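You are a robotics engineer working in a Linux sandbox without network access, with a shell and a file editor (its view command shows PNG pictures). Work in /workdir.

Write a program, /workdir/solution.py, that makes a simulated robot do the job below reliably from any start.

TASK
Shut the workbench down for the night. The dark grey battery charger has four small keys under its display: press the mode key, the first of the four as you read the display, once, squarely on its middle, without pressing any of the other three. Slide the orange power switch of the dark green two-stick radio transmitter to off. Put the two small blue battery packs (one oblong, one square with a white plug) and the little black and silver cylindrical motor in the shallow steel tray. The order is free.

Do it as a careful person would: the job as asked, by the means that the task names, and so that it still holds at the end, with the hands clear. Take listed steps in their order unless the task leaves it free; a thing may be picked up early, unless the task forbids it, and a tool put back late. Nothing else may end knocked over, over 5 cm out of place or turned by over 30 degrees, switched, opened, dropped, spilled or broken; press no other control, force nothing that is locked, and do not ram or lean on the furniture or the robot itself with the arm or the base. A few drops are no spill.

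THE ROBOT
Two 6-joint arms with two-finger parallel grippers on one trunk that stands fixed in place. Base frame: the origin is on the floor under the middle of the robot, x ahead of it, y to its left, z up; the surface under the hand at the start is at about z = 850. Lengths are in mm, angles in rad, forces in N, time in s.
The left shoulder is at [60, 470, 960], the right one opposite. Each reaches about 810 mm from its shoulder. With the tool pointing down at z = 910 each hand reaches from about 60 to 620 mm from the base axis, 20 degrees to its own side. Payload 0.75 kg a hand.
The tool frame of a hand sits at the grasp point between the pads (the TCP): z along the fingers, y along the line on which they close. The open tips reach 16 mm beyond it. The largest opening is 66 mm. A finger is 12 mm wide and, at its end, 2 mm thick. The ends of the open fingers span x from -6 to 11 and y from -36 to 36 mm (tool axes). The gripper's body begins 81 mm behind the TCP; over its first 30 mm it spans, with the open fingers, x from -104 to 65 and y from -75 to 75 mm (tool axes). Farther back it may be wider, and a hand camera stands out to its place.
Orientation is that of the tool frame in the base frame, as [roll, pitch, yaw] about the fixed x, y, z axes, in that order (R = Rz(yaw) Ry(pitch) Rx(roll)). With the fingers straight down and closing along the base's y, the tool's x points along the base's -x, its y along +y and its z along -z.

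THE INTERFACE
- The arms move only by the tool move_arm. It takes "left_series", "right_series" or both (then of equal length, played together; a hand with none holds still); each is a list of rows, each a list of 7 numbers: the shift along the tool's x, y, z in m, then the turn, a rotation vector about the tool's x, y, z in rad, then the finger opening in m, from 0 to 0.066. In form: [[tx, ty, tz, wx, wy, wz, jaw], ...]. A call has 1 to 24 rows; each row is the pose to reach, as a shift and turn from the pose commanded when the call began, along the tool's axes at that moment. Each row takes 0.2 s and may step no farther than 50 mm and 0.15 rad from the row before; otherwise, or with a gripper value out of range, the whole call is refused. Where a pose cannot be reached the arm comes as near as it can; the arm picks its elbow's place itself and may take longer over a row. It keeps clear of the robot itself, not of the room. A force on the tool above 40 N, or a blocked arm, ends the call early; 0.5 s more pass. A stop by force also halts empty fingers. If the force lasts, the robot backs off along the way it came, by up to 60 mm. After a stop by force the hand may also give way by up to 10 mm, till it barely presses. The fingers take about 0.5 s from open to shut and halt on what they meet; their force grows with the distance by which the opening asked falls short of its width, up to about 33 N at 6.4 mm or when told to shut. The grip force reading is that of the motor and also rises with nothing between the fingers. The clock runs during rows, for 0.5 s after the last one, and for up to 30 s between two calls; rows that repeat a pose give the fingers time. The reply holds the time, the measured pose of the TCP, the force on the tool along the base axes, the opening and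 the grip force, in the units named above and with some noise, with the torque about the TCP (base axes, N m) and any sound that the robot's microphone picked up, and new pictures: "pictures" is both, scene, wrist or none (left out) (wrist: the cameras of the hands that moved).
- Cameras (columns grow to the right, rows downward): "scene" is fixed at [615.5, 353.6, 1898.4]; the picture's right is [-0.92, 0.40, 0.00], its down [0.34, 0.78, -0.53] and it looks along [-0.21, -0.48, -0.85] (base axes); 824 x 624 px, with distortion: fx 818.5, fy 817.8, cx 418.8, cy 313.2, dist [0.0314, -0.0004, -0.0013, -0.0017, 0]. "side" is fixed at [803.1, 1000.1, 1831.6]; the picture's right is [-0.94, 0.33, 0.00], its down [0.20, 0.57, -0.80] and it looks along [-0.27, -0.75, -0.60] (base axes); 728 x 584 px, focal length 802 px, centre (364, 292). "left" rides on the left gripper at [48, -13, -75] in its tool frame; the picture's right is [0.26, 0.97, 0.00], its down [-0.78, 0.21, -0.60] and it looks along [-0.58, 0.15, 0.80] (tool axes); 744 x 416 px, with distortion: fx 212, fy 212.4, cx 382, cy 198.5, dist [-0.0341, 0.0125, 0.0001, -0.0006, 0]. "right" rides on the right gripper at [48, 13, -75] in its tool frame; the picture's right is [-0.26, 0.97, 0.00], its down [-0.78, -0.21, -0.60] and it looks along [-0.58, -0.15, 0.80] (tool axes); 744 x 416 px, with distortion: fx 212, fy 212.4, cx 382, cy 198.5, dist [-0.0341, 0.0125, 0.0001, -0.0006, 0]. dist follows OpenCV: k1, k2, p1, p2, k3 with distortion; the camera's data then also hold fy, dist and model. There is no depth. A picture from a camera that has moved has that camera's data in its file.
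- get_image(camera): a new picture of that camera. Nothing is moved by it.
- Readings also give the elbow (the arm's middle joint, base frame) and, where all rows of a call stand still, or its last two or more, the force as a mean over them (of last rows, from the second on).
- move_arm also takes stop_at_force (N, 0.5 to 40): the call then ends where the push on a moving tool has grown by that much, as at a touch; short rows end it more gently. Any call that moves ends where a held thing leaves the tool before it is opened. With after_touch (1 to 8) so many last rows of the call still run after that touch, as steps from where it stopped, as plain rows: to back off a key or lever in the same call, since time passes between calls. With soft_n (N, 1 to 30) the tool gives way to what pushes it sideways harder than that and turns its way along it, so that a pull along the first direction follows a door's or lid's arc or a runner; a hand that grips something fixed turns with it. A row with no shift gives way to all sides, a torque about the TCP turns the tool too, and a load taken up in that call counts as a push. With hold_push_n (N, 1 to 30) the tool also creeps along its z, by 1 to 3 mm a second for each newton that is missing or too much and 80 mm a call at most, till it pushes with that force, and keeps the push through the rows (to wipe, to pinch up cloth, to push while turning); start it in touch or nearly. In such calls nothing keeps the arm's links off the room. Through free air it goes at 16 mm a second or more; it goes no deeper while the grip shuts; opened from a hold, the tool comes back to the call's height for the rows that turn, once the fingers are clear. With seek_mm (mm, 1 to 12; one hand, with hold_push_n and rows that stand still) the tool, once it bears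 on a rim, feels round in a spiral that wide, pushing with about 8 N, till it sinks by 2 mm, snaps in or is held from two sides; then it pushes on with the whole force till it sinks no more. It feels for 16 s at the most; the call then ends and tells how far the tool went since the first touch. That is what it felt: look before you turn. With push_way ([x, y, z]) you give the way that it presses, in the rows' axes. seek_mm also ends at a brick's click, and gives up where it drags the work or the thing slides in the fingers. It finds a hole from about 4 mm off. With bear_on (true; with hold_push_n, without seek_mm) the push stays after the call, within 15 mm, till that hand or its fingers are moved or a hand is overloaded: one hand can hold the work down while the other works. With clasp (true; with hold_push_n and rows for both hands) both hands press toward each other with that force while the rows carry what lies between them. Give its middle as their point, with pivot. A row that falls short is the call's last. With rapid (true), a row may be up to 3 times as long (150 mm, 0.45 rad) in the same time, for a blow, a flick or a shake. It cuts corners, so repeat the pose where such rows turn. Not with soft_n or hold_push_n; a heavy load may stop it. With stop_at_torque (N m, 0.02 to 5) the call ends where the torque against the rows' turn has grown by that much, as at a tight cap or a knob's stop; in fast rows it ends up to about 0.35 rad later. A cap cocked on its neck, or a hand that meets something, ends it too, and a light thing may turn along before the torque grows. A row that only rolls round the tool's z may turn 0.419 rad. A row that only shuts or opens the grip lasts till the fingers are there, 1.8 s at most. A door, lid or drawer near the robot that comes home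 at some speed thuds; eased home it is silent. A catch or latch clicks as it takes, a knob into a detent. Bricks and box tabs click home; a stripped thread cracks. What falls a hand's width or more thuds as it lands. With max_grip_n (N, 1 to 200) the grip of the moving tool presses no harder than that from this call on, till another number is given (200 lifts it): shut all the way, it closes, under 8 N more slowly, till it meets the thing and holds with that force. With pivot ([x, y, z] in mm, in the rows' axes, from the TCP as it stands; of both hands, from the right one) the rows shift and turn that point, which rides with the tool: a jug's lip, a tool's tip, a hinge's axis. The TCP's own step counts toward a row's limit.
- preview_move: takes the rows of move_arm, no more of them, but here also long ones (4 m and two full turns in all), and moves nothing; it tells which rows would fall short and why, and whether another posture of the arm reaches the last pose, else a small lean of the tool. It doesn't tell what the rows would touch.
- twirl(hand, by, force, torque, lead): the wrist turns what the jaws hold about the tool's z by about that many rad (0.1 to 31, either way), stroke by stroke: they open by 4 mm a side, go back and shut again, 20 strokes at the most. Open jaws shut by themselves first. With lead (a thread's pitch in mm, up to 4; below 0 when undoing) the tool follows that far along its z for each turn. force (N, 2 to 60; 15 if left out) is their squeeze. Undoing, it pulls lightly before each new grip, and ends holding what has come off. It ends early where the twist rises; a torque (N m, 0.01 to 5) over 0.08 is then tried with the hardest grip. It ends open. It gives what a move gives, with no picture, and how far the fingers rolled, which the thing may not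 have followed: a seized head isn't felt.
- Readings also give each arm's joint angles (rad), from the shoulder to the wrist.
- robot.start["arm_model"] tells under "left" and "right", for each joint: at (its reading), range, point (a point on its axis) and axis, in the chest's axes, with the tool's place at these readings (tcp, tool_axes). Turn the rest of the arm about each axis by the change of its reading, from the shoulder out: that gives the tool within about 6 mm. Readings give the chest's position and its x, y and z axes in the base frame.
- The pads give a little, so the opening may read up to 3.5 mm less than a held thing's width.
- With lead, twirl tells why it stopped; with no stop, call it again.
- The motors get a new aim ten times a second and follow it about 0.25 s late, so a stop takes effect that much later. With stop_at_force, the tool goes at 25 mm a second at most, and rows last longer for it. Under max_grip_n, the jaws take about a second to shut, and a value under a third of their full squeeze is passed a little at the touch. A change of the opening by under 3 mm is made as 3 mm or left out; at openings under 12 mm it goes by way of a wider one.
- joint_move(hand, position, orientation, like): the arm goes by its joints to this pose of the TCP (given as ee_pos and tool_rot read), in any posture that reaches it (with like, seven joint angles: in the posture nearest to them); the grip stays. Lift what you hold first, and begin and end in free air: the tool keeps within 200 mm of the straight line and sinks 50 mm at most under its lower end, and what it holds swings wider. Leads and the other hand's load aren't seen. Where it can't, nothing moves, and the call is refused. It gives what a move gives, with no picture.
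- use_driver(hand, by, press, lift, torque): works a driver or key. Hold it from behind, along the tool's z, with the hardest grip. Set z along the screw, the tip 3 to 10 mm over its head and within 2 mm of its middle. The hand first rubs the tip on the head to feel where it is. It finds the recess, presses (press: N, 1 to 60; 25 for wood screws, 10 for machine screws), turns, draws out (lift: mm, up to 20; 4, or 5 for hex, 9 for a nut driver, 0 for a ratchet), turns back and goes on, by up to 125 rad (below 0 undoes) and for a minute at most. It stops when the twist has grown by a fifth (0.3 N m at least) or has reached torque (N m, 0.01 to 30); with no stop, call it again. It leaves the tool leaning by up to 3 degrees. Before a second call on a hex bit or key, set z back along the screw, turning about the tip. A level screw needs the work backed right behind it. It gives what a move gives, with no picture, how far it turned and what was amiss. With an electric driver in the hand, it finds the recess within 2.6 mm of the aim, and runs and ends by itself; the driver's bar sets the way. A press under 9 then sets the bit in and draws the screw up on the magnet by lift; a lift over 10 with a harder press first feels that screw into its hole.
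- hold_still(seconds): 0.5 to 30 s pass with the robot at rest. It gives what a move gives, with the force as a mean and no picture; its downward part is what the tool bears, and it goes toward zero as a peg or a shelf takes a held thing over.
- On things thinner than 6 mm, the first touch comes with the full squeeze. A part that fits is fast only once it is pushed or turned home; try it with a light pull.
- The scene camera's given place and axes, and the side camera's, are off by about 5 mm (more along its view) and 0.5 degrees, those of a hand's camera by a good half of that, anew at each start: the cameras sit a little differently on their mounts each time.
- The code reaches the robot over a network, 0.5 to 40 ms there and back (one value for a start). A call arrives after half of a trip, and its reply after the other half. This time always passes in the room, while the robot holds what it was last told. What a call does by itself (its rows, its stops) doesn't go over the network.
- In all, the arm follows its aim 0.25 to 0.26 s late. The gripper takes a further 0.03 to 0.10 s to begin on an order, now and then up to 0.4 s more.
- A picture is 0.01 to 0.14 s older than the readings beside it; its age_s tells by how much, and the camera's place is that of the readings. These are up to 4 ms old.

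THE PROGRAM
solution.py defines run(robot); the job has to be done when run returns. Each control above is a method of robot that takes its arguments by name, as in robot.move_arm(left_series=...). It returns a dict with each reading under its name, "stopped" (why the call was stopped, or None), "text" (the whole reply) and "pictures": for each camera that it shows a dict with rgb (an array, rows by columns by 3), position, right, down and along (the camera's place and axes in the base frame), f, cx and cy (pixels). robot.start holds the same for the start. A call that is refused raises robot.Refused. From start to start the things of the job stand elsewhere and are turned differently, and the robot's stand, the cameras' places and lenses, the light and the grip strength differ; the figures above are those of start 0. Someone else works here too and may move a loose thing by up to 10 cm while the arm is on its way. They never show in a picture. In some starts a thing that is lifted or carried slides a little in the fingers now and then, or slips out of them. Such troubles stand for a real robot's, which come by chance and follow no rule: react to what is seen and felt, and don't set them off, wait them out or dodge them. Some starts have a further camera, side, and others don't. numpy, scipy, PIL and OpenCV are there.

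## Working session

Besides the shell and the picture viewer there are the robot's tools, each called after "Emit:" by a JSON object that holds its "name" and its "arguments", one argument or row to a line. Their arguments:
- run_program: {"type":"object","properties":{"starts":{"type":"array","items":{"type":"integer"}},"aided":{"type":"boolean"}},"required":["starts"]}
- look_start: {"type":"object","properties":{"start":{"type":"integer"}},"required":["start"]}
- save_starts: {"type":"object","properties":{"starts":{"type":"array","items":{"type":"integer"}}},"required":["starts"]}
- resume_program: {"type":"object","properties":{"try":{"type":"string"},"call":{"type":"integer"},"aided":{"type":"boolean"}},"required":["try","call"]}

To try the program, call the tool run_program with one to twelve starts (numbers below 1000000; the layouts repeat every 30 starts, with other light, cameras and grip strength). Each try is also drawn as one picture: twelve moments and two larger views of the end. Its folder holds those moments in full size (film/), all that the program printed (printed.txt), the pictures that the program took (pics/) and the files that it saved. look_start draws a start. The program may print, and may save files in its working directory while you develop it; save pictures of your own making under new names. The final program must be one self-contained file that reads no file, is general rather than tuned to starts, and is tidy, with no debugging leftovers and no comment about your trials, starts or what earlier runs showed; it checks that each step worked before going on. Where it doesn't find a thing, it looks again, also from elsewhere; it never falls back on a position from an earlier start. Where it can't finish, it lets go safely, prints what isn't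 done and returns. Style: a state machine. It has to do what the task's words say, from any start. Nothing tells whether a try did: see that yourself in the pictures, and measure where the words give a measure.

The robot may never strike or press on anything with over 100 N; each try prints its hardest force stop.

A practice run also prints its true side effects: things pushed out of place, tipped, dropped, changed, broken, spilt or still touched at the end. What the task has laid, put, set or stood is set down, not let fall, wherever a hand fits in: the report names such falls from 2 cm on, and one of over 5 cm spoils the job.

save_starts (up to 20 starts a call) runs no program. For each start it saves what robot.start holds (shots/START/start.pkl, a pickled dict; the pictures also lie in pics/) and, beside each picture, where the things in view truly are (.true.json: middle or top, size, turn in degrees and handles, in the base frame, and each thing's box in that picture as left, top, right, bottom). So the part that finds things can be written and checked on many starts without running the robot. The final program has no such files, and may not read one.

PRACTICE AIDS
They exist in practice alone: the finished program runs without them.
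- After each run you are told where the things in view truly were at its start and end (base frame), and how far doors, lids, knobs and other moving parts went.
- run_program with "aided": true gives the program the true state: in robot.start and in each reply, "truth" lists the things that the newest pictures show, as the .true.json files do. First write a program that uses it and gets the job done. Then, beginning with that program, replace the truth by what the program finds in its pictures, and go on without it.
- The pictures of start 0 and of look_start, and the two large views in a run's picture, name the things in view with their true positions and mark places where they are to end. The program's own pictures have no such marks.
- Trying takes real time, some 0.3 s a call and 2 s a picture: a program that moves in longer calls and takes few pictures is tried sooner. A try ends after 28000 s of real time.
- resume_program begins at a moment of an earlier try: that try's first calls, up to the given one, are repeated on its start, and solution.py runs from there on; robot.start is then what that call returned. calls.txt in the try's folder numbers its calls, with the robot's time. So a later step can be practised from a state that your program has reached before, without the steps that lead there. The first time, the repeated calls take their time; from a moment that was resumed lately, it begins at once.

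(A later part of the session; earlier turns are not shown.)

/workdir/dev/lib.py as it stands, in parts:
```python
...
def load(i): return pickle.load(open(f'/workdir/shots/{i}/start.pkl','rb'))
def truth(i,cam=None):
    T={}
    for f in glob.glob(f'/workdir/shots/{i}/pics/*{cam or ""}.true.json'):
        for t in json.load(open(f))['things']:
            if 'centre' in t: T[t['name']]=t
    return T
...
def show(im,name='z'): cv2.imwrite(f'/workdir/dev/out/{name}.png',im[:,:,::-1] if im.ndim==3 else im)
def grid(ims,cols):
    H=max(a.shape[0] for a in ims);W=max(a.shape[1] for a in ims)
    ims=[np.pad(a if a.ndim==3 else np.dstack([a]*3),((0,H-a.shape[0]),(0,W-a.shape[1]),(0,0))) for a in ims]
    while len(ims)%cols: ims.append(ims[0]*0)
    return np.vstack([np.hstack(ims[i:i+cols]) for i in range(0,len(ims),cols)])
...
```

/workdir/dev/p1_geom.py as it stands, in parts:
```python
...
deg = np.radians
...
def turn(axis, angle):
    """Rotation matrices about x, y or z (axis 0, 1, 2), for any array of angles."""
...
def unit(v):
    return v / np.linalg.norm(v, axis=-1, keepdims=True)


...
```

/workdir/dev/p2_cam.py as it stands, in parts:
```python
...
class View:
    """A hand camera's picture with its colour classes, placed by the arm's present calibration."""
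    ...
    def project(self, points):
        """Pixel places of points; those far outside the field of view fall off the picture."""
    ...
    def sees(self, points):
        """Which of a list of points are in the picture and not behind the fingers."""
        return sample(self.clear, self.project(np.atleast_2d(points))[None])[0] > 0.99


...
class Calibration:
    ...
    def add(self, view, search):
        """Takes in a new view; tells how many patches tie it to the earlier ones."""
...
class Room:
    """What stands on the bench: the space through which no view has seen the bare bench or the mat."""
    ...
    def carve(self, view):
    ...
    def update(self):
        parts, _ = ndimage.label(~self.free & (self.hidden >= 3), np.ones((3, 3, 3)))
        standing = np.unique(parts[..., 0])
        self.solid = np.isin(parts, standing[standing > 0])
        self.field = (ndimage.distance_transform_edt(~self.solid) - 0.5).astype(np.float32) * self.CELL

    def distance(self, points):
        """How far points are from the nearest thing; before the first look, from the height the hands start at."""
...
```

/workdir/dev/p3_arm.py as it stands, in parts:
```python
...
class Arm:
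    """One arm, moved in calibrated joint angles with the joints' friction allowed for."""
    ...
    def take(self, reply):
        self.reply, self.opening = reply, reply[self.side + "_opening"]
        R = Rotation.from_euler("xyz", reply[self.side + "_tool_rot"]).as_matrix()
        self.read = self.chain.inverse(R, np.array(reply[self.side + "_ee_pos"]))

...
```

Emit:
{"name": "run_program", "arguments": {
  "starts": [0,2,9,19],
  "aided": true
}}

```text
start 0: the program ran to its end; ended at 130 s after 51 calls; force stops 0; side effects: none; picture: runs/006_start0/film.png
truly, at the start (base frame, mm): charger mode key middle [759.0, -212.0, 883.0], slid to -0.0 (shut 0.0, open 1.0); radio power switch middle [406.0, 71.0, 892.0], slid to 10.0 (shut 0.0, open 10.0); flat battery pack middle [332.0, -319.0, 856.0], turned 83.0 degrees; steel parts tray top [420.0, -159.0, 852.0], turned -90.0 degrees; small battery pack middle [398.0, -51.0, 855.0], turned -146.0 degrees; brushless motor middle [403.0, -307.0, 858.0], turned 85.0 degrees; charger minus key middle [761.0, -230.0, 883.0], slid to -0.0 (shut 0.0, open 1.0); charger plus key middle [764.0, -248.0, 883.0], slid to -0.0 (shut 0.0, open 1.0); charger start key middle [766.0, -265.0, 883.0], slid to -0.0 (shut 0.0, open 1.0); steering tie rod middle [566.0, -332.0, 957.0], turned to -0.0 degrees (shut 0.0, open 30.0); front right wheel middle [581.0, -280.0, 966.0], turned to -0.0 degrees (shut 0.0, open 360.0); steel parts tray middle [420.0, -159.0, 860.0], turned -90.0 degrees; front left wheel middle [581.0, -382.0, 938.0], turned to -0.0 degrees (shut 0.0, open 360.0); pickup body shell middle [689.0, 455.0, 888.0], turned -90.0 degrees; cream pack balance plug middle [656.0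, -276.0, 988.0], turned -35.0 degrees; balance wire middle [660.0, -293.0, 996.0]
truly, at the end (base frame, mm): charger mode key middle [759.0, -212.0, 883.0], slid to -0.0 (shut 0.0, open 1.0); radio power switch middle [406.0, 71.0, 892.0], slid to 10.0 (shut 0.0, open 10.0); flat battery pack middle [332.0, -319.0, 856.0], turned 83.0 degrees; steel parts tray top [420.0, -159.0, 852.0], turned -90.0 degrees; small battery pack middle [398.0, -51.0, 855.0], turned -146.0 degrees; brushless motor middle [403.0, -307.0, 858.0], turned 85.0 degrees; charger minus key middle [761.0, -230.0, 883.0], slid to -0.0 (shut 0.0, open 1.0); charger plus key middle [764.0, -248.0, 883.0], slid to -0.0 (shut 0.0, open 1.0); charger start key middle [766.0, -265.0, 883.0], slid to -0.0 (shut 0.0, open 1.0); throttle stick middle [434.0, 117.0, 913.0], turned to -0.0 degrees (shut 0.0, open 25.0); steering stick middle [434.0, 25.0, 913.0], turned to 0.0 degrees (shut 0.0, open 25.0); radio transmitter middle [434.0, 71.0, 869.0], turned -90.0 degrees; cleaning brush middle [580.0, 141.0, 867.0], turned -10.0 degrees; steel parts tray middle [420.0, -159.0, 860.0], turned -90.0 degrees; sponge middle [710.0, 141.0, 866.0]; front right wheel middle [581.0, -280.0, 966.0], turned to -0.0 degrees (shut 0.0, open 360.0)
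truly, parts that move: charger mode key slides from 0 (shut) to 1 (open) mm: -0 at the start, -0 to -0 on the way, -0 at the end; radio power switch slides from 0 (shut) to 10 (open) mm: 10 at the start, 10 to 10 on the way, 10 at the end; charger minus key slides from 0 (shut) to 1 (open) mm: -0 at the start, -0 to -0 on the way, -0 at the end; charger plus key slides from 0 (shut) to 1 (open) mm: -0 at the start, -0 to -0 on the way, -0 at the end; charger start key slides from 0 (shut) to 1 (open) mm: -0 at the start, -0 to -0 on the way, -0 at the end; steering tie rod turns from 0 (shut) to 30 (open) degrees: -0 at the start, -0 to -0 on the way, -0 at the end; front right wheel turns from 0 (shut) to 360 (open) degrees: -0 at the start, -0 to -0 on the way, -0 at the end; front left wheel turns from 0 (shut) to 360 (open) degrees: -0 at the start, -0 to -0 on the way, -0 at the end
0 30 60 90 120 120 120 115 120 120 120 120 120 120 polish 0.0015438514517387093
right [-0.6  0.  -0.2 -0.6  1.3  0.9 -0.2 -0.  -0. ] [ 1.6  1.2 -2.8]
left [-1.7  0.1  0.1  2.3 -3.4  4.6 -0.2 -0.4  0. ] [ 7.4 -0.7 -4.6]
[0.7 0.1 1.3] [ 0.1 -0.2  0.4] [-0.2 -0.5 -0.2] [ 0.5 -0.3 -0.1]
[ 1.2 -0.9  0.3] [ 0.5 -0.1 -0.2] [ 0.4  0.6 -0.5] [-1.4 -0.  -1.8]
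[-0.4  0.7 -1. ] [-0.1  0.9 -1.1] [ 1.3 -0.   1. ] [0.8 0.3 0.9]
no view [406.  71. 894.]
right [-0.6  0.  -0.2 -0.5  1.3  0.8 -0.2  0.   0. ] [ 1.7  0.7 -3.1]
left [-1.7  0.2  0.1  2.3 -3.4  4.5 -0.1 -0.4  0. ] [ 7.6 -0.9 -5. ]
cpu 11 calls 52

start 2: the program ran to its end; ended at 135 s after 50 calls; force stops 0; side effects: none; picture: runs/006_start2/film.png
truly, at the start (base frame, mm): charger mode key middle [758.0, -262.0, 883.0], slid to -0.0 (shut 0.0, open 1.0); radio power switch middle [406.0, 2.0, 892.0], slid to 10.0 (shut 0.0, open 10.0); flat battery pack middle [323.0, -234.0, 856.0], turned -21.0 degrees; steel parts tray top [420.0, -228.0, 852.0], turned -90.0 degrees; small battery pack middle [262.0, -201.0, 855.0], turned 31.0 degrees; brushless motor middle [526.0, -359.0, 858.0], turned 15.0 degrees; charger minus key middle [761.0, -280.0, 883.0], slid to -0.0 (shut 0.0, open 1.0); charger plus key middle [764.0, -298.0, 883.0], slid to -0.0 (shut 0.0, open 1.0); charger start key middle [766.0, -316.0, 883.0], slid to -0.0 (shut 0.0, open 1.0); steering tie rod middle [566.0, -383.0, 957.0], turned to -0.0 degrees (shut 0.0, open 30.0); front right wheel middle [581.0, -330.0, 966.0], turned to -0.0 degrees (shut 0.0, open 360.0); right steering knuckle middle [581.0, -341.0, 963.0], turned to 0.0 degrees (shut 0.0, open 28.0); steel parts tray middle [420.0, -228.0, 860.0], turned -90.0 degrees; left steering knuckle middle [581.0, -422.0, 941.0], turned to 0.0 degrees (shut 0.0, open 28.0); front left wheel middle [581.0, -432.0, 938.0], turned to -0.0 degrees (shut 0.0, open 360.0); cream pack balance plug middle [656.0, -326.0, 988.0], turned -35.0 degrees
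truly, at the end (base frame, mm): charger mode key middle [758.0, -262.0, 883.0], slid to -0.0 (shut 0.0, open 1.0); radio power switch middle [406.0, 2.0, 892.0], slid to 10.0 (shut 0.0, open 10.0); flat battery pack middle [323.0, -234.0, 856.0], turned -21.0 degrees; steel parts tray top [420.0, -228.0, 852.0], turned -90.0 degrees; small battery pack middle [262.0, -201.0, 855.0], turned 31.0 degrees; brushless motor middle [526.0, -359.0, 858.0], turned 15.0 degrees; charger minus key middle [761.0, -280.0, 883.0], slid to -0.0 (shut 0.0, open 1.0); charger plus key middle [764.0, -298.0, 883.0], slid to -0.0 (shut 0.0, open 1.0); charger start key middle [766.0, -316.0, 883.0], slid to -0.0 (shut 0.0, open 1.0); throttle stick middle [434.0, 48.0, 913.0], turned to -0.0 degrees (shut 0.0, open 25.0); steering stick middle [434.0, -44.0, 913.0], turned to 0.0 degrees (shut 0.0, open 25.0); radio transmitter middle [434.0, 2.0, 869.0], turned -90.0 degrees; cleaning brush middle [580.0, 72.0, 867.0], turned -10.0 degrees; steel parts tray middle [420.0, -228.0, 860.0], turned -90.0 degrees; sponge middle [710.0, 72.0, 866.0]; front right wheel middle [581.0, -330.0, 966.0], turned to -0.0 degrees (shut 0.0, open 360.0)
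truly, parts that move: charger mode key slides from 0 (shut) to 1 (open) mm: -0 at the start, -0 to -0 on the way, -0 at the end; radio power switch slides from 0 (shut) to 10 (open) mm: 10 at the start, 10 to 10 on the way, 10 at the end; charger minus key slides from 0 (shut) to 1 (open) mm: -0 at the start, -0 to -0 on the way, -0 at the end; charger plus key slides from 0 (shut) to 1 (open) mm: -0 at the start, -0 to -0 on the way, -0 at the end; charger start key slides from 0 (shut) to 1 (open) mm: -0 at the start, -0 to -0 on the way, -0 at the end; steering tie rod turns from 0 (shut) to 30 (open) degrees: -0 at the start, -0 to -0 on the way, -0 at the end; front right wheel turns from 0 (shut) to 360 (open) degrees: -0 at the start, -0 to -0 on the way, -0 at the end; right steering knuckle turns from 0 (shut) to 28 (open) degrees: 0 at the start, 0 to 0 on the way, 0 at the end
0 30 60 90 120 120 120 60 120 120 120 120 120 120 polish 0.002142215176253522
right [ 1.2  0.3 -0.4 -2.6 -1.7  0.7 -0.1 -0.1 -0. ] [-1.5  1.5  3.1]
left [-0.2 -0.2  0.2  1.5 -0.6 -0.3  0.5 -0.3 -0.1] [ 1.4  5.3 -2.2]
no view [ 758. -262.  885.]
[0.2 1.4 2.3] [ 0.4  0.5 -1.2] [-1.3 -1.5 -0.6] [-1.5 -0.1 -0.7]
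[-0.2  0.5 -2.2] [0.2 0.3 0.1] [-2.2 -0.7 -0.2] [ 1.7 -0.6  1.3]
[ 1.7 -0.6  1.4] [-0.3  0.3 -0.4] [-0.5 -0.1 -0.4] [ 0.5  0.9 -0.4]
no view [406.   2. 894.]
no view [406.   2. 894.]
right [ 1.2  0.4 -0.3 -2.7 -1.9  0.6 -0.2 -0.2 -0. ] [-1.1  0.6  2.6]
left [-0.2 -0.1  0.   1.5 -0.6 -0.4  0.4 -0.3 -0.1] [ 1.1  4.9 -2.2]
cpu 11 calls 51

start 9: the program ran to its end; ended at 136 s after 50 calls; force stops 0; side effects: none; picture: runs/006_start9/film.png
truly, at the start (base frame, mm): charger mode key middle [759.0, -212.0, 883.0], slid to -0.0 (shut 0.0, open 1.0); radio power switch middle [406.0, 176.0, 892.0], slid to 10.0 (shut 0.0, open 10.0); flat battery pack middle [320.0, -51.0, 856.0], turned -176.0 degrees; steel parts tray top [420.0, -54.0, 852.0], turned -90.0 degrees; small battery pack middle [263.0, -54.0, 855.0], turned -57.0 degrees; brushless motor middle [465.0, -276.0, 858.0], turned -155.0 degrees; charger minus key middle [761.0, -230.0, 883.0], slid to -0.0 (shut 0.0, open 1.0); charger plus key middle [764.0, -248.0, 883.0], slid to -0.0 (shut 0.0, open 1.0); charger start key middle [766.0, -265.0, 883.0], slid to -0.0 (shut 0.0, open 1.0); steering stick middle [434.0, 130.0, 913.0], turned to 0.0 degrees (shut 0.0, open 25.0); throttle stick middle [434.0, 222.0, 913.0], turned to -0.0 degrees (shut 0.0, open 25.0); radio transmitter middle [434.0, 176.0, 869.0], turned -90.0 degrees; steel parts tray middle [420.0, -54.0, 860.0], turned -90.0 degrees; cleaning brush middle [580.0, 246.0, 867.0], turned -10.0 degrees
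truly, at the end (base frame, mm): charger mode key middle [759.0, -212.0, 883.0], slid to -0.0 (shut 0.0, open 1.0); radio power switch middle [406.0, 176.0, 892.0], slid to 10.0 (shut 0.0, open 10.0); flat battery pack middle [320.0, -51.0, 856.0], turned -176.0 degrees; steel parts tray top [420.0, -54.0, 852.0], turned -90.0 degrees; small battery pack middle [263.0, -54.0, 855.0], turned -57.0 degrees; brushless motor middle [465.0, -276.0, 858.0], turned -155.0 degrees; charger minus key middle [761.0, -230.0, 883.0], slid to -0.0 (shut 0.0, open 1.0); charger plus key middle [764.0, -248.0, 883.0], slid to -0.0 (shut 0.0, open 1.0); charger start key middle [766.0, -265.0, 883.0], slid to -0.0 (shut 0.0, open 1.0); steering stick middle [434.0, 130.0, 913.0], turned to 0.0 degrees (shut 0.0, open 25.0); throttle stick middle [434.0, 222.0, 913.0], turned to -0.0 degrees (shut 0.0, open 25.0); radio transmitter middle [434.0, 176.0, 869.0], turned -90.0 degrees; cleaning brush middle [580.0, 246.0, 867.0], turned -10.0 degrees; steel parts tray middle [420.0, -54.0, 860.0], turned -90.0 degrees; sponge middle [710.0, 246.0, 866.0]; front left wheel middle [581.0, -382.0, 938.0], turned to -0.0 degrees (shut 0.0, open 360.0)
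truly, parts that move: charger mode key slides from 0 (shut) to 1 (open) mm: -0 at the start, -0 to -0 on the way, -0 at the end; radio power switch slides from 0 (shut) to 10 (open) mm: 10 at the start, 10 to 10 on the way, 10 at the end; charger minus key slides from 0 (shut) to 1 (open) mm: -0 at the start, -0 to -0 on the way, -0 at the end; charger plus key slides from 0 (shut) to 1 (open) mm: -0 at the start, -0 to -0 on the way, -0 at the end; charger start key slides from 0 (shut) to 1 (open) mm: -0 at the start, -0 to -0 on the way, -0 at the end; steering stick turns from 0 (shut) to 25 (open) degrees: 0 at the start, 0 to 0 on the way, 0 at the end; throttle stick turns from 0 (shut) to 25 (open) degrees: -0 at the start, -0 to -0 on the way, -0 at the end; front right wheel turns from 0 (shut) to 360 (open) degrees: -0 at the start, -0 to -0 on the way, -0 at the end
0 30 60 90 120 120 120 72 120 120 120 120 120 120 polish 0.0023038511432093072
right [ 0.3  0.1 -0.1 -1.4  0.1 -4.5  0.5  0.  -0.1] [-1.5  1.9  1. ]
left [ 1.   0.1 -0.6 -2.5  1.6  2.6  0.3 -0.2  0. ] [-0.9  1.9 -1.9]
no view [ 758. -212.  885.]
[1.2 0.2 1.2] [-0.5 -0.7  0.2] [ 0.  -0.  -0.6] [-0.  -0.2 -0.4]
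[ 0.5 -0.8  0. ] [-0.3  0.2  0.2] [ 1.3 -0.3  0.1] [0.9 0.2 0.3]
[-0.  -0.   0.7] [-0.8 -0.6  0.4] [ 0.1  0.1 -0.5] [ 0.3 -0.1 -0. ]
right [ 0.3 -0.   0.3 -1.3 -0.1 -4.4  0.4  0.  -0.1] [-1.6  2.  -0. ]
left [ 1.  -0.1 -0.4 -2.6  1.5  2.7  0.2 -0.4  0. ] [-0.1  1.9 -0.9]
cpu 11 calls 51

start 19: the program ran to its end; ended at 135 s after 47 calls; force stops 0; side effects: none; picture: runs/006_start19/film.png
truly, at the start (base frame, mm): charger mode key middle [759.0, -362.0, 883.0], slid to -0.0 (shut 0.0, open 1.0); radio power switch middle [406.0, 116.0, 892.0], slid to 10.0 (shut 0.0, open 10.0); flat battery pack middle [310.0, -54.0, 856.0], turned -15.0 degrees; steel parts tray top [420.0, -114.0, 852.0], turned -90.0 degrees; small battery pack middle [276.0, 1.0, 855.0], turned 169.0 degrees; brushless motor middle [503.0, -187.0, 858.0], turned 11.0 degrees; charger minus key middle [761.0, -380.0, 883.0], slid to -0.0 (shut 0.0, open 1.0); charger plus key middle [764.0, -398.0, 883.0], slid to -0.0 (shut 0.0, open 1.0); charger start key middle [766.0, -415.0, 883.0], slid to -0.0 (shut 0.0, open 1.0); steering stick middle [434.0, 70.0, 913.0], turned to 0.0 degrees (shut 0.0, open 25.0); throttle stick middle [434.0, 162.0, 913.0], turned to -0.0 degrees (shut 0.0, open 25.0); radio transmitter middle [434.0, 116.0, 869.0], turned -90.0 degrees; steel parts tray middle [420.0, -114.0, 860.0], turned -90.0 degrees; cleaning brush middle [580.0, 186.0, 867.0], turned -10.0 degrees; front left wheel middle [581.0, -532.0, 938.0], turned to -0.0 degrees (shut 0.0, open 360.0); steering tie rod middle [566.0, -482.0, 957.0], turned to -0.0 degrees (shut 0.0, open 30.0)
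truly, at the end (base frame, mm): charger mode key middle [759.0, -362.0, 883.0], slid to -0.0 (shut 0.0, open 1.0); radio power switch middle [406.0, 116.0, 892.0], slid to 10.0 (shut 0.0, open 10.0); flat battery pack middle [310.0, -54.0, 856.0], turned -15.0 degrees; steel parts tray top [420.0, -114.0, 852.0], turned -90.0 degrees; small battery pack middle [276.0, 1.0, 855.0], turned 169.0 degrees; brushless motor middle [503.0, -187.0, 858.0], turned 11.0 degrees; charger minus key middle [761.0, -380.0, 883.0], slid to -0.0 (shut 0.0, open 1.0); charger plus key middle [764.0, -398.0, 883.0], slid to -0.0 (shut 0.0, open 1.0); charger start key middle [766.0, -415.0, 883.0], slid to -0.0 (shut 0.0, open 1.0); steering stick middle [434.0, 70.0, 913.0], turned to 0.0 degrees (shut 0.0, open 25.0); radio transmitter middle [434.0, 116.0, 869.0], turned -90.0 degrees; throttle stick middle [434.0, 162.0, 913.0], turned to -0.0 degrees (shut 0.0, open 25.0); steel parts tray middle [420.0, -114.0, 860.0], turned -90.0 degrees; cleaning brush middle [580.0, 186.0, 867.0], turned -10.0 degrees; sponge middle [710.0, 186.0, 866.0]; steering tie rod middle [566.0, -482.0, 957.0], turned to -0.0 degrees (shut 0.0, open 30.0)
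truly, parts that move: charger mode key slides from 0 (shut) to 1 (open) mm: -0 at the start, -0 to -0 on the way, -0 at the end; radio power switch slides from 0 (shut) to 10 (open) mm: 10 at the start, 10 to 10 on the way, 10 at the end; charger minus key slides from 0 (shut) to 1 (open) mm: -0 at the start, -0 to -0 on the way, -0 at the end; charger plus key slides from 0 (shut) to 1 (open) mm: -0 at the start, -0 to -0 on the way, -0 at the end; charger start key slides from 0 (shut) to 1 (open) mm: -0 at the start, -0 to -0 on the way, -0 at the end; steering stick turns from 0 (shut) to 25 (open) degrees: 0 at the start, 0 to 0 on the way, 0 at the end; throttle stick turns from 0 (shut) to 25 (open) degrees: -0 at the start, -0 to -0 on the way, -0 at the end; front left wheel turns from 0 (shut) to 360 (open) degrees: -0 at the start, -0 to -0 on the way, -0 at the end
0 30 60 90 120 102 111 61 120 120 120 120 120 120 polish 0.00234075657206932
right [ 0.4 -0.2  0.1 -0.4 -0.9  2.6  0.  -0.4  0. ] [ 1.1  1.  -2.6]
left [-1.1  0.1  0.3  3.6 -1.   3.6 -0.4 -0.   0.1] [-3.8 -2.5  0.3]
no view [ 758. -362.  885.]
no view [276.   1. 855.]
[1.1 0.7 1.3] [0.2 0.6 0.4] [ 0.   0.5 -1.1] [0.1 0.6 0.3]
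[-0.2  0.5 -0.1] [ 0.9  0.5 -0.8] [-0.   0.5 -1.2] [-0.3 -0.2 -0.5]
[ 0.5  0.1 -0. ] [-0.1  0.1  0.4] [-0.6  0.4 -0.9] [0.5 0.4 0.7]
no view [406. 116. 894.]
no view [406. 116. 894.]
right [ 0.3 -0.  -0.2 -0.3 -0.8  2.5 -0.  -0.4  0. ] [ 1.6  0.3 -2.5]
left [-1.1  0.1  0.3  3.6 -1.   3.5 -0.3 -0.   0.1] [-4.1 -2.5  0. ]
cpu 11 calls 48
```

```bash
cd /workdir/dev; cat > rp.py <<'EOF'
import sys,pickle,glob,os,time,lib
for f in sorted(glob.glob('/workdir/dev/p[0-9]_*.py')): exec(compile(open(f).read(),f,'exec'))
np.set_printoptions(precision=1,suppress=True,linewidth=190)
from lib import show,grid
def rebuild(run,polish_at=14,cache=True):
    """arms, room, views (with .call) from a run's log"""
    log,ST=pickle.load(open(f'/workdir/runs/{run}/log.pkl','rb'))
    class Rb: start=log[0][2]
    room=Room(); arms={s:Arm(Rb,s,room) for s in ('right','left')}; V=[]
    if 'err' in ST:
        for a,e in zip(arms.values(),ST['err']): a.error=e
    for i,(n,kw,r) in enumerate(log[1:],1):
        for s,a in arms.items():
            if s+'_ee_pos' in r: a.take(r)
            if s in (r.get('pictures') or {}): v=View(a,r['pictures'][s]); v.call=i; v.opening=a.opening; V.append(v)
    st=int(run.split('start')[1]); TT=lib.truth(st%30)
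    if 'truth' in log[0][2]: TT.update({t['name']:t for t in log[0][2]['truth'] if 'centre' in t})
    return arms,room,V,TT,log,ST
def crop(v,P,r=30,n=240,gamma=1):
    u=v.project(np.array([P],float))[0]; k=r*212/((P-v.position)@v.axes[:,2])
    M=np.array([[n/2/k,0,n/2-u[0]*n/2/k],[0,n/2/k,n/2-u[1]*n/2/k]]); im=cv2.warpAffine(v.rgb,M,(n,n),flags=cv2.INTER_CUBIC)
    return (255*(im/255.)**gamma).astype('u1'),M
def hmap(room,k=2):
    h=np.where(room.solid.any(2),(room.solid*np.arange(1,43)).max(2),0)[::-1,::-1]
    im=cv2.applyColorMap((h*6).astype('u1'),cv2.COLORMAP_TURBO)[:,:,::-1].copy(); im[h==0]=0
    return cv2.resize(im,None,fx=k,fy=k,interpolation=cv2.INTER_NEAREST)
EOF
cat > m1.py <<'EOF'
from rp import *
import model
ims=[]
for run in ('006_start0','006_start2','006_start19'):
    arms,room,V,TT,log,ST=rebuild(run); t=time.time()
    for v in V[:14]: room.carve(v)
    room.update(); ims.append(hmap(room,3)); print(time.time()-t)
    for v in V[14:]: room.carve(v)
    room.update(); ims.append(hmap(room,3))
    car=np.vstack(model.CAR)+TT['charger mode key']['centre']; d=room.distance(car[car[:,2]>858]); print('car pts outside',np.percentile(d,[50,90,99,100]))
show(grid(ims,2))
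EOF
python3 m1.py
```

```text
1.062354564666748
car pts outside [-0.4  6.1 13.8 19.3]
0.9516334533691406
car pts outside [-1.2  6.1 21.6 31.1]
1.0053839683532715
car pts outside [-2.3  2.9  8.6 18.3]
```

View /workdir/dev/out/z.png

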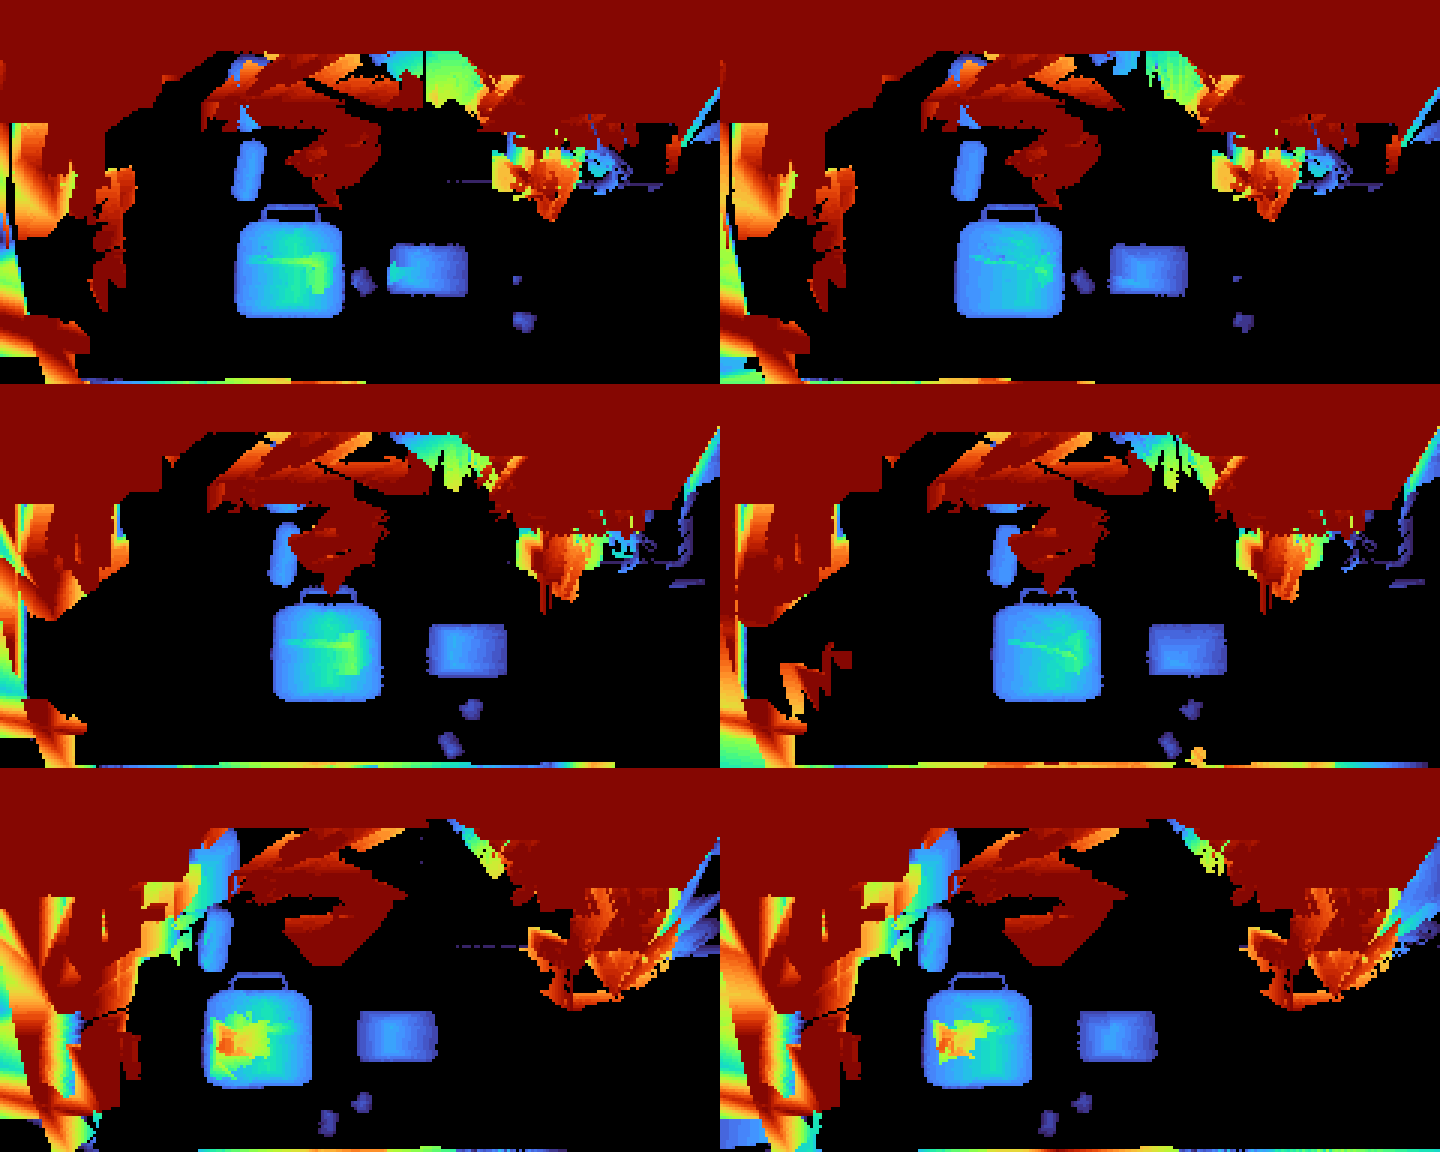

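```bash
cd /workdir/dev; cat > m2.py <<'EOF'
from rp import *
D=[rebuild(r) for r in ('006_start0','006_start2','006_start9','006_start19')]
def best(V,P,n):
    P=np.array(P,float); c=[(np.linalg.norm(v.position-P),i) for i,v in enumerate(V) if v.sees(P)[0]]; return [V[i] for d,i in sorted(c)[:n]]
ims=[]
for nm,r in (('flat battery pack',32),('small battery pack',32),('brushless motor',24),('steel parts tray',95)):
    for arms,room,V,TT,log,ST in D:
        for v in best(V,TT[nm]['centre'],2): ims.append(crop(v,TT[nm]['centre'],r,200)[0])
show(grid(ims,8))
ims=[]
for nm,r,off,n in (('charger mode key',62,[5,-25,5],2),('radio power switch',75,[20,0,0],1),('radio power switch',22,[0,0,0],1)):
    for arms,room,V,TT,log,ST in D:
        for v in best(V,TT[nm]['centre'],n): ims.append(crop(v,np.add(TT[nm]['centre'],off),r,300)[0])
show(grid(ims,4),'z2')
EOF
python3 m2.py
```

```text
(no output)
```

View /workdir/dev/out/z.png

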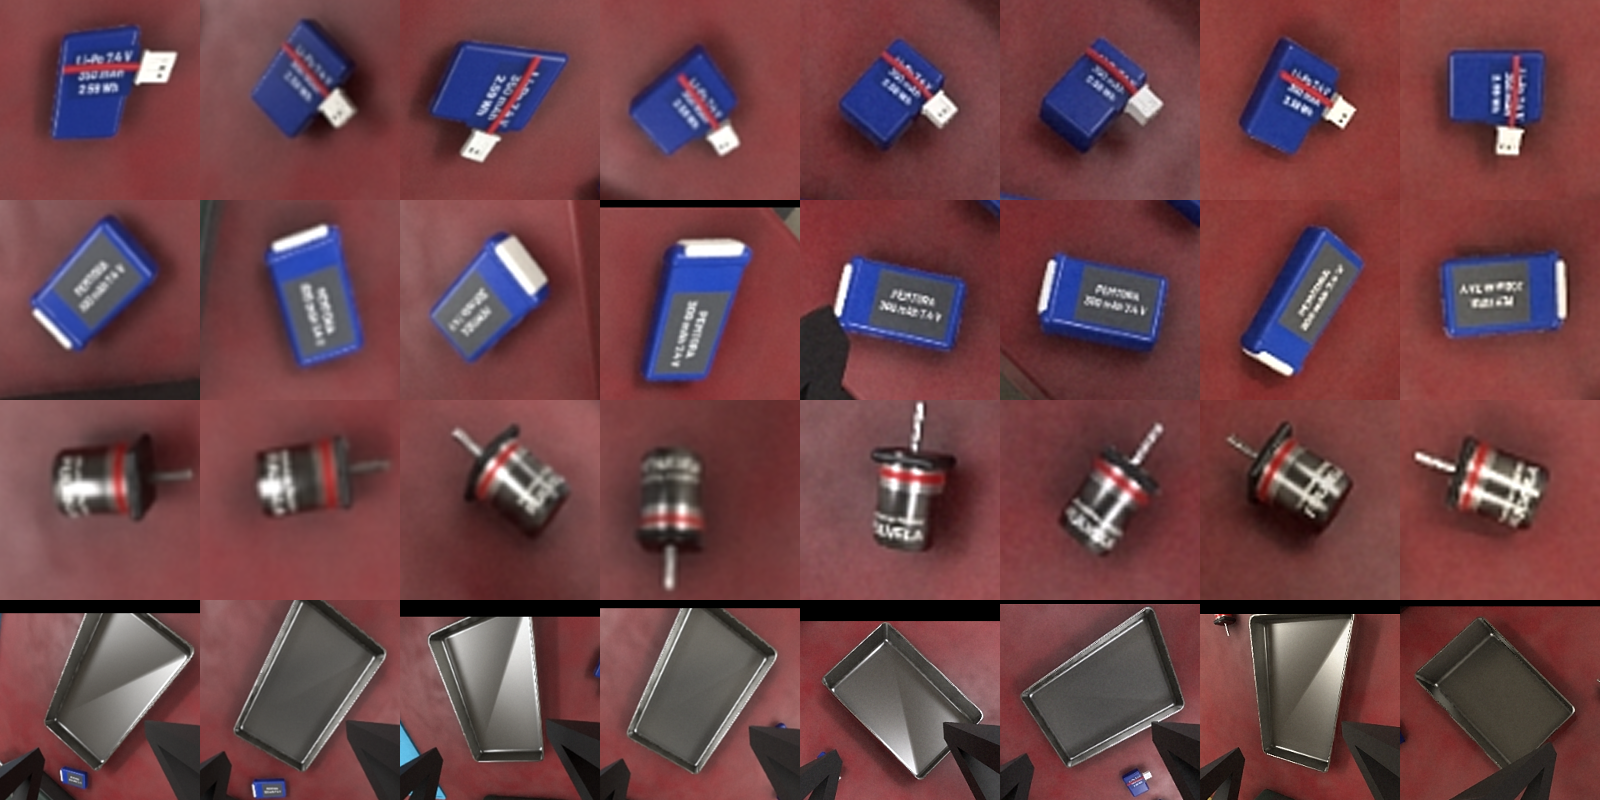

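View /workdir/dev/out/z2.png

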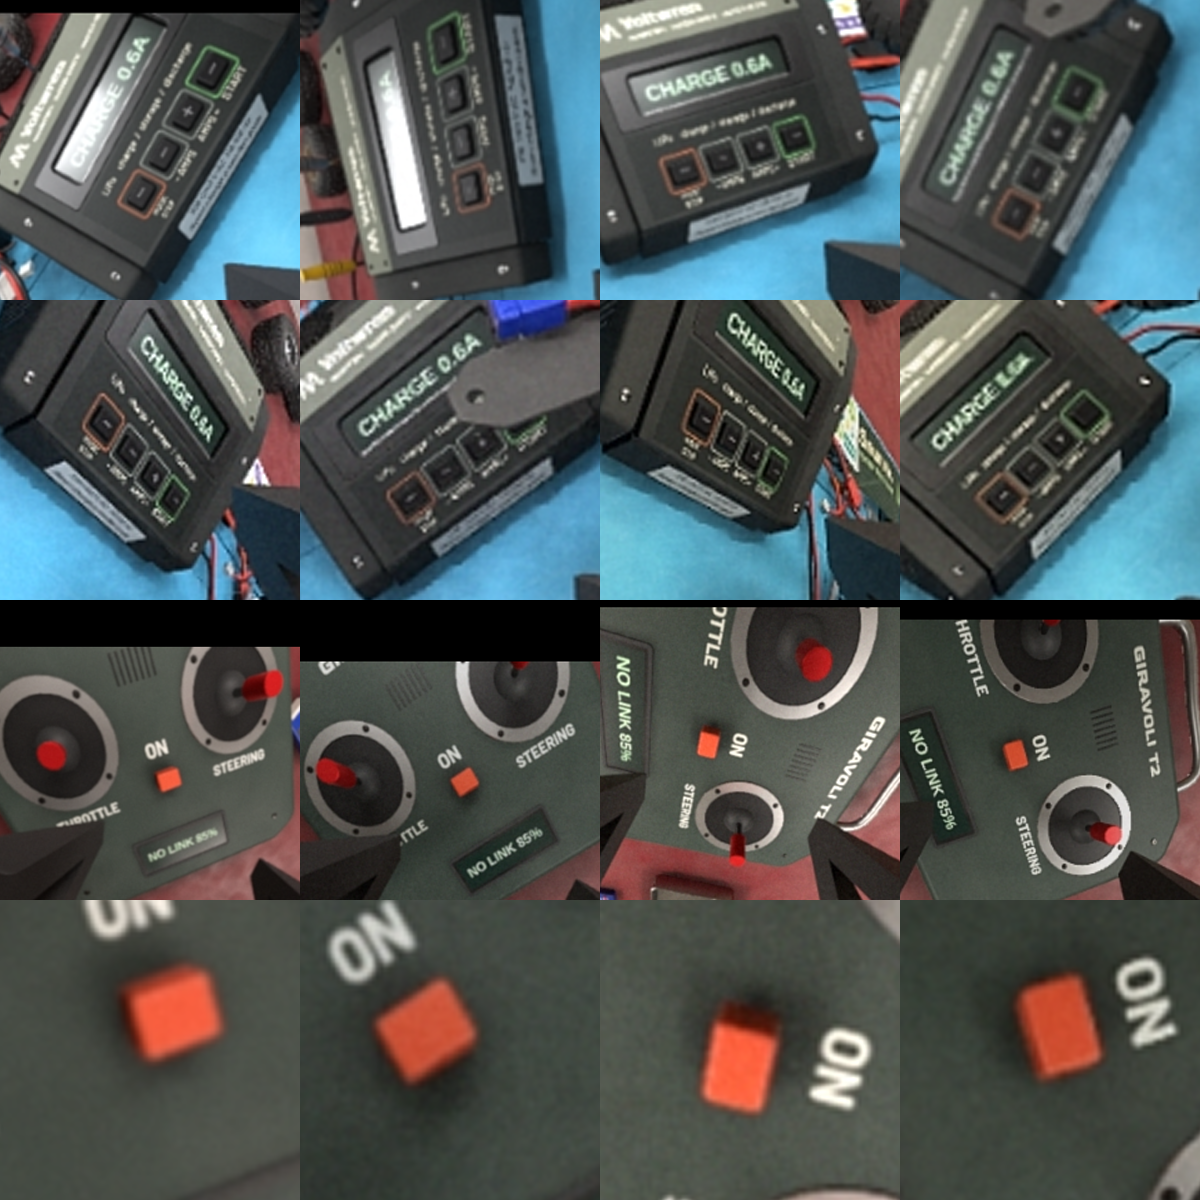

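```bash
cd /workdir/dev; cat > m3.py <<'EOF'
from rp import *
D=[rebuild(r) for r in ('006_start0','006_start2','006_start9','006_start19')]
def best(V,P,n,key=None):
    P=np.array(P,float); c=[(np.linalg.norm(v.position-P) if key is None else key(v,P),i) for i,v in enumerate(V) if v.sees(P)[0]]; return [V[i] for d,i in sorted(c)[:n]]
def rect(v,O,ex,ey,r,k,step):
    a=np.arange(-r*k,r*k+1)/k; P=O+a[None,:,None]*ex-a[:,None,None]*ey
    im=cv2.remap(v.rgb,v.project(P).astype('f4'),None,cv2.INTER_CUBIC); im=(255*(im/255.)**0.8).astype('u1')
    for t in range(0,len(a)):
        if abs(a[t])%step<1e-6:
            im[t,::4]=(255,255,0) if a[t]==0 else (0,255,0); im[::4,t]=(255,255,0) if a[t]==0 else (0,255,0)
    return im
ims=[]
top=lambda v,P:np.linalg.norm((v.position-P)[:2])+0.1*v.position[2]
for nm,z in (('flat battery pack',860),('small battery pack',859),('brushless motor',857.5)):
    for arms,room,V,TT,log,ST in D:
        t=TT[nm]; R=turn(2,deg(t['yaw'])); v=best(V,t['centre'],1,top)[0]; print(nm,t['size'],(v.position-t['centre'])@R)
        ims.append(rect(v,np.array([*t['centre'][:2],z]),R[:,0],R[:,1],25,7,5))
show(grid(ims,4))
ims=[]
n=unit(np.array([-.43,-.06,.9])); ex=unit(np.array([np.sin(deg(8)),-np.cos(deg(8)),0])); ey=np.cross(n,ex)
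for arms,room,V,TT,log,ST in D[:2]:
    K=np.array(TT['charger mode key']['centre']); v=best(V,K,1)[0]; print((v.position-K)@np.array([ex,ey,n]).T)
    ims.append(rect(v,K+30*ex+10*ey,ex,ey,50,7,10))
for arms,room,V,TT,log,ST in D[2:3]:
    K=np.array(TT['radio power switch']['centre']); v=best(V,K,1,top)[0]; print(v.position-K)
    ims.append(rect(v,np.array([K[0]+30,K[1],888]),np.array([0,-1.,0]),np.array([1.,0,0]),116,3,10))
    K=np.array(TT['steel parts tray']['centre']); v=best(V,K,1,top)[0]; print(v.position-K)
    ims.append(rect(v,np.array([K[0],K[1],870]),np.array([0,-1.,0]),np.array([1.,0,0]),70,5,10))
show(grid(ims,2),'z2')
EOF
python3 m3.py
```

```text
flat battery pack [30.0, 31.0, 13.0] [ -9.5 -12.  204.4]
flat battery pack [30.0, 31.0, 13.0] [  8.5 -11.8 195.6]
flat battery pack [30.0, 31.0, 13.0] [-10.4  -5.1 197.7]
flat battery pack [30.0, 31.0, 13.0] [  5.4 -14.  202.1]
small battery pack [38.0, 23.0, 10.0] [-16.    1.9 200.2]
small battery pack [38.0, 23.0, 10.0] [  4.1 -11.9 195.2]
small battery pack [38.0, 23.0, 10.0] [ -4.2  11.3 199.3]
small battery pack [38.0, 23.0, 10.0] [ 32.4  14.8 203.2]
brushless motor [16.0, 21.0, 15.0] [-14.2   1.2 200.1]
brushless motor [16.0, 21.0, 15.0] [-16.1  50.8 188.6]
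brushless motor [16.0, 21.0, 15.0] [ -8.3   9.  198.8]
brushless motor [16.0, 21.0, 15.0] [ 12.5   6.9 200.3]
[-31.  -67.  168.8]
[-75.4 -62.4 196.8]
[ 12.6  -2.  159.4]
[ 12.9  -5.  194.6]
```

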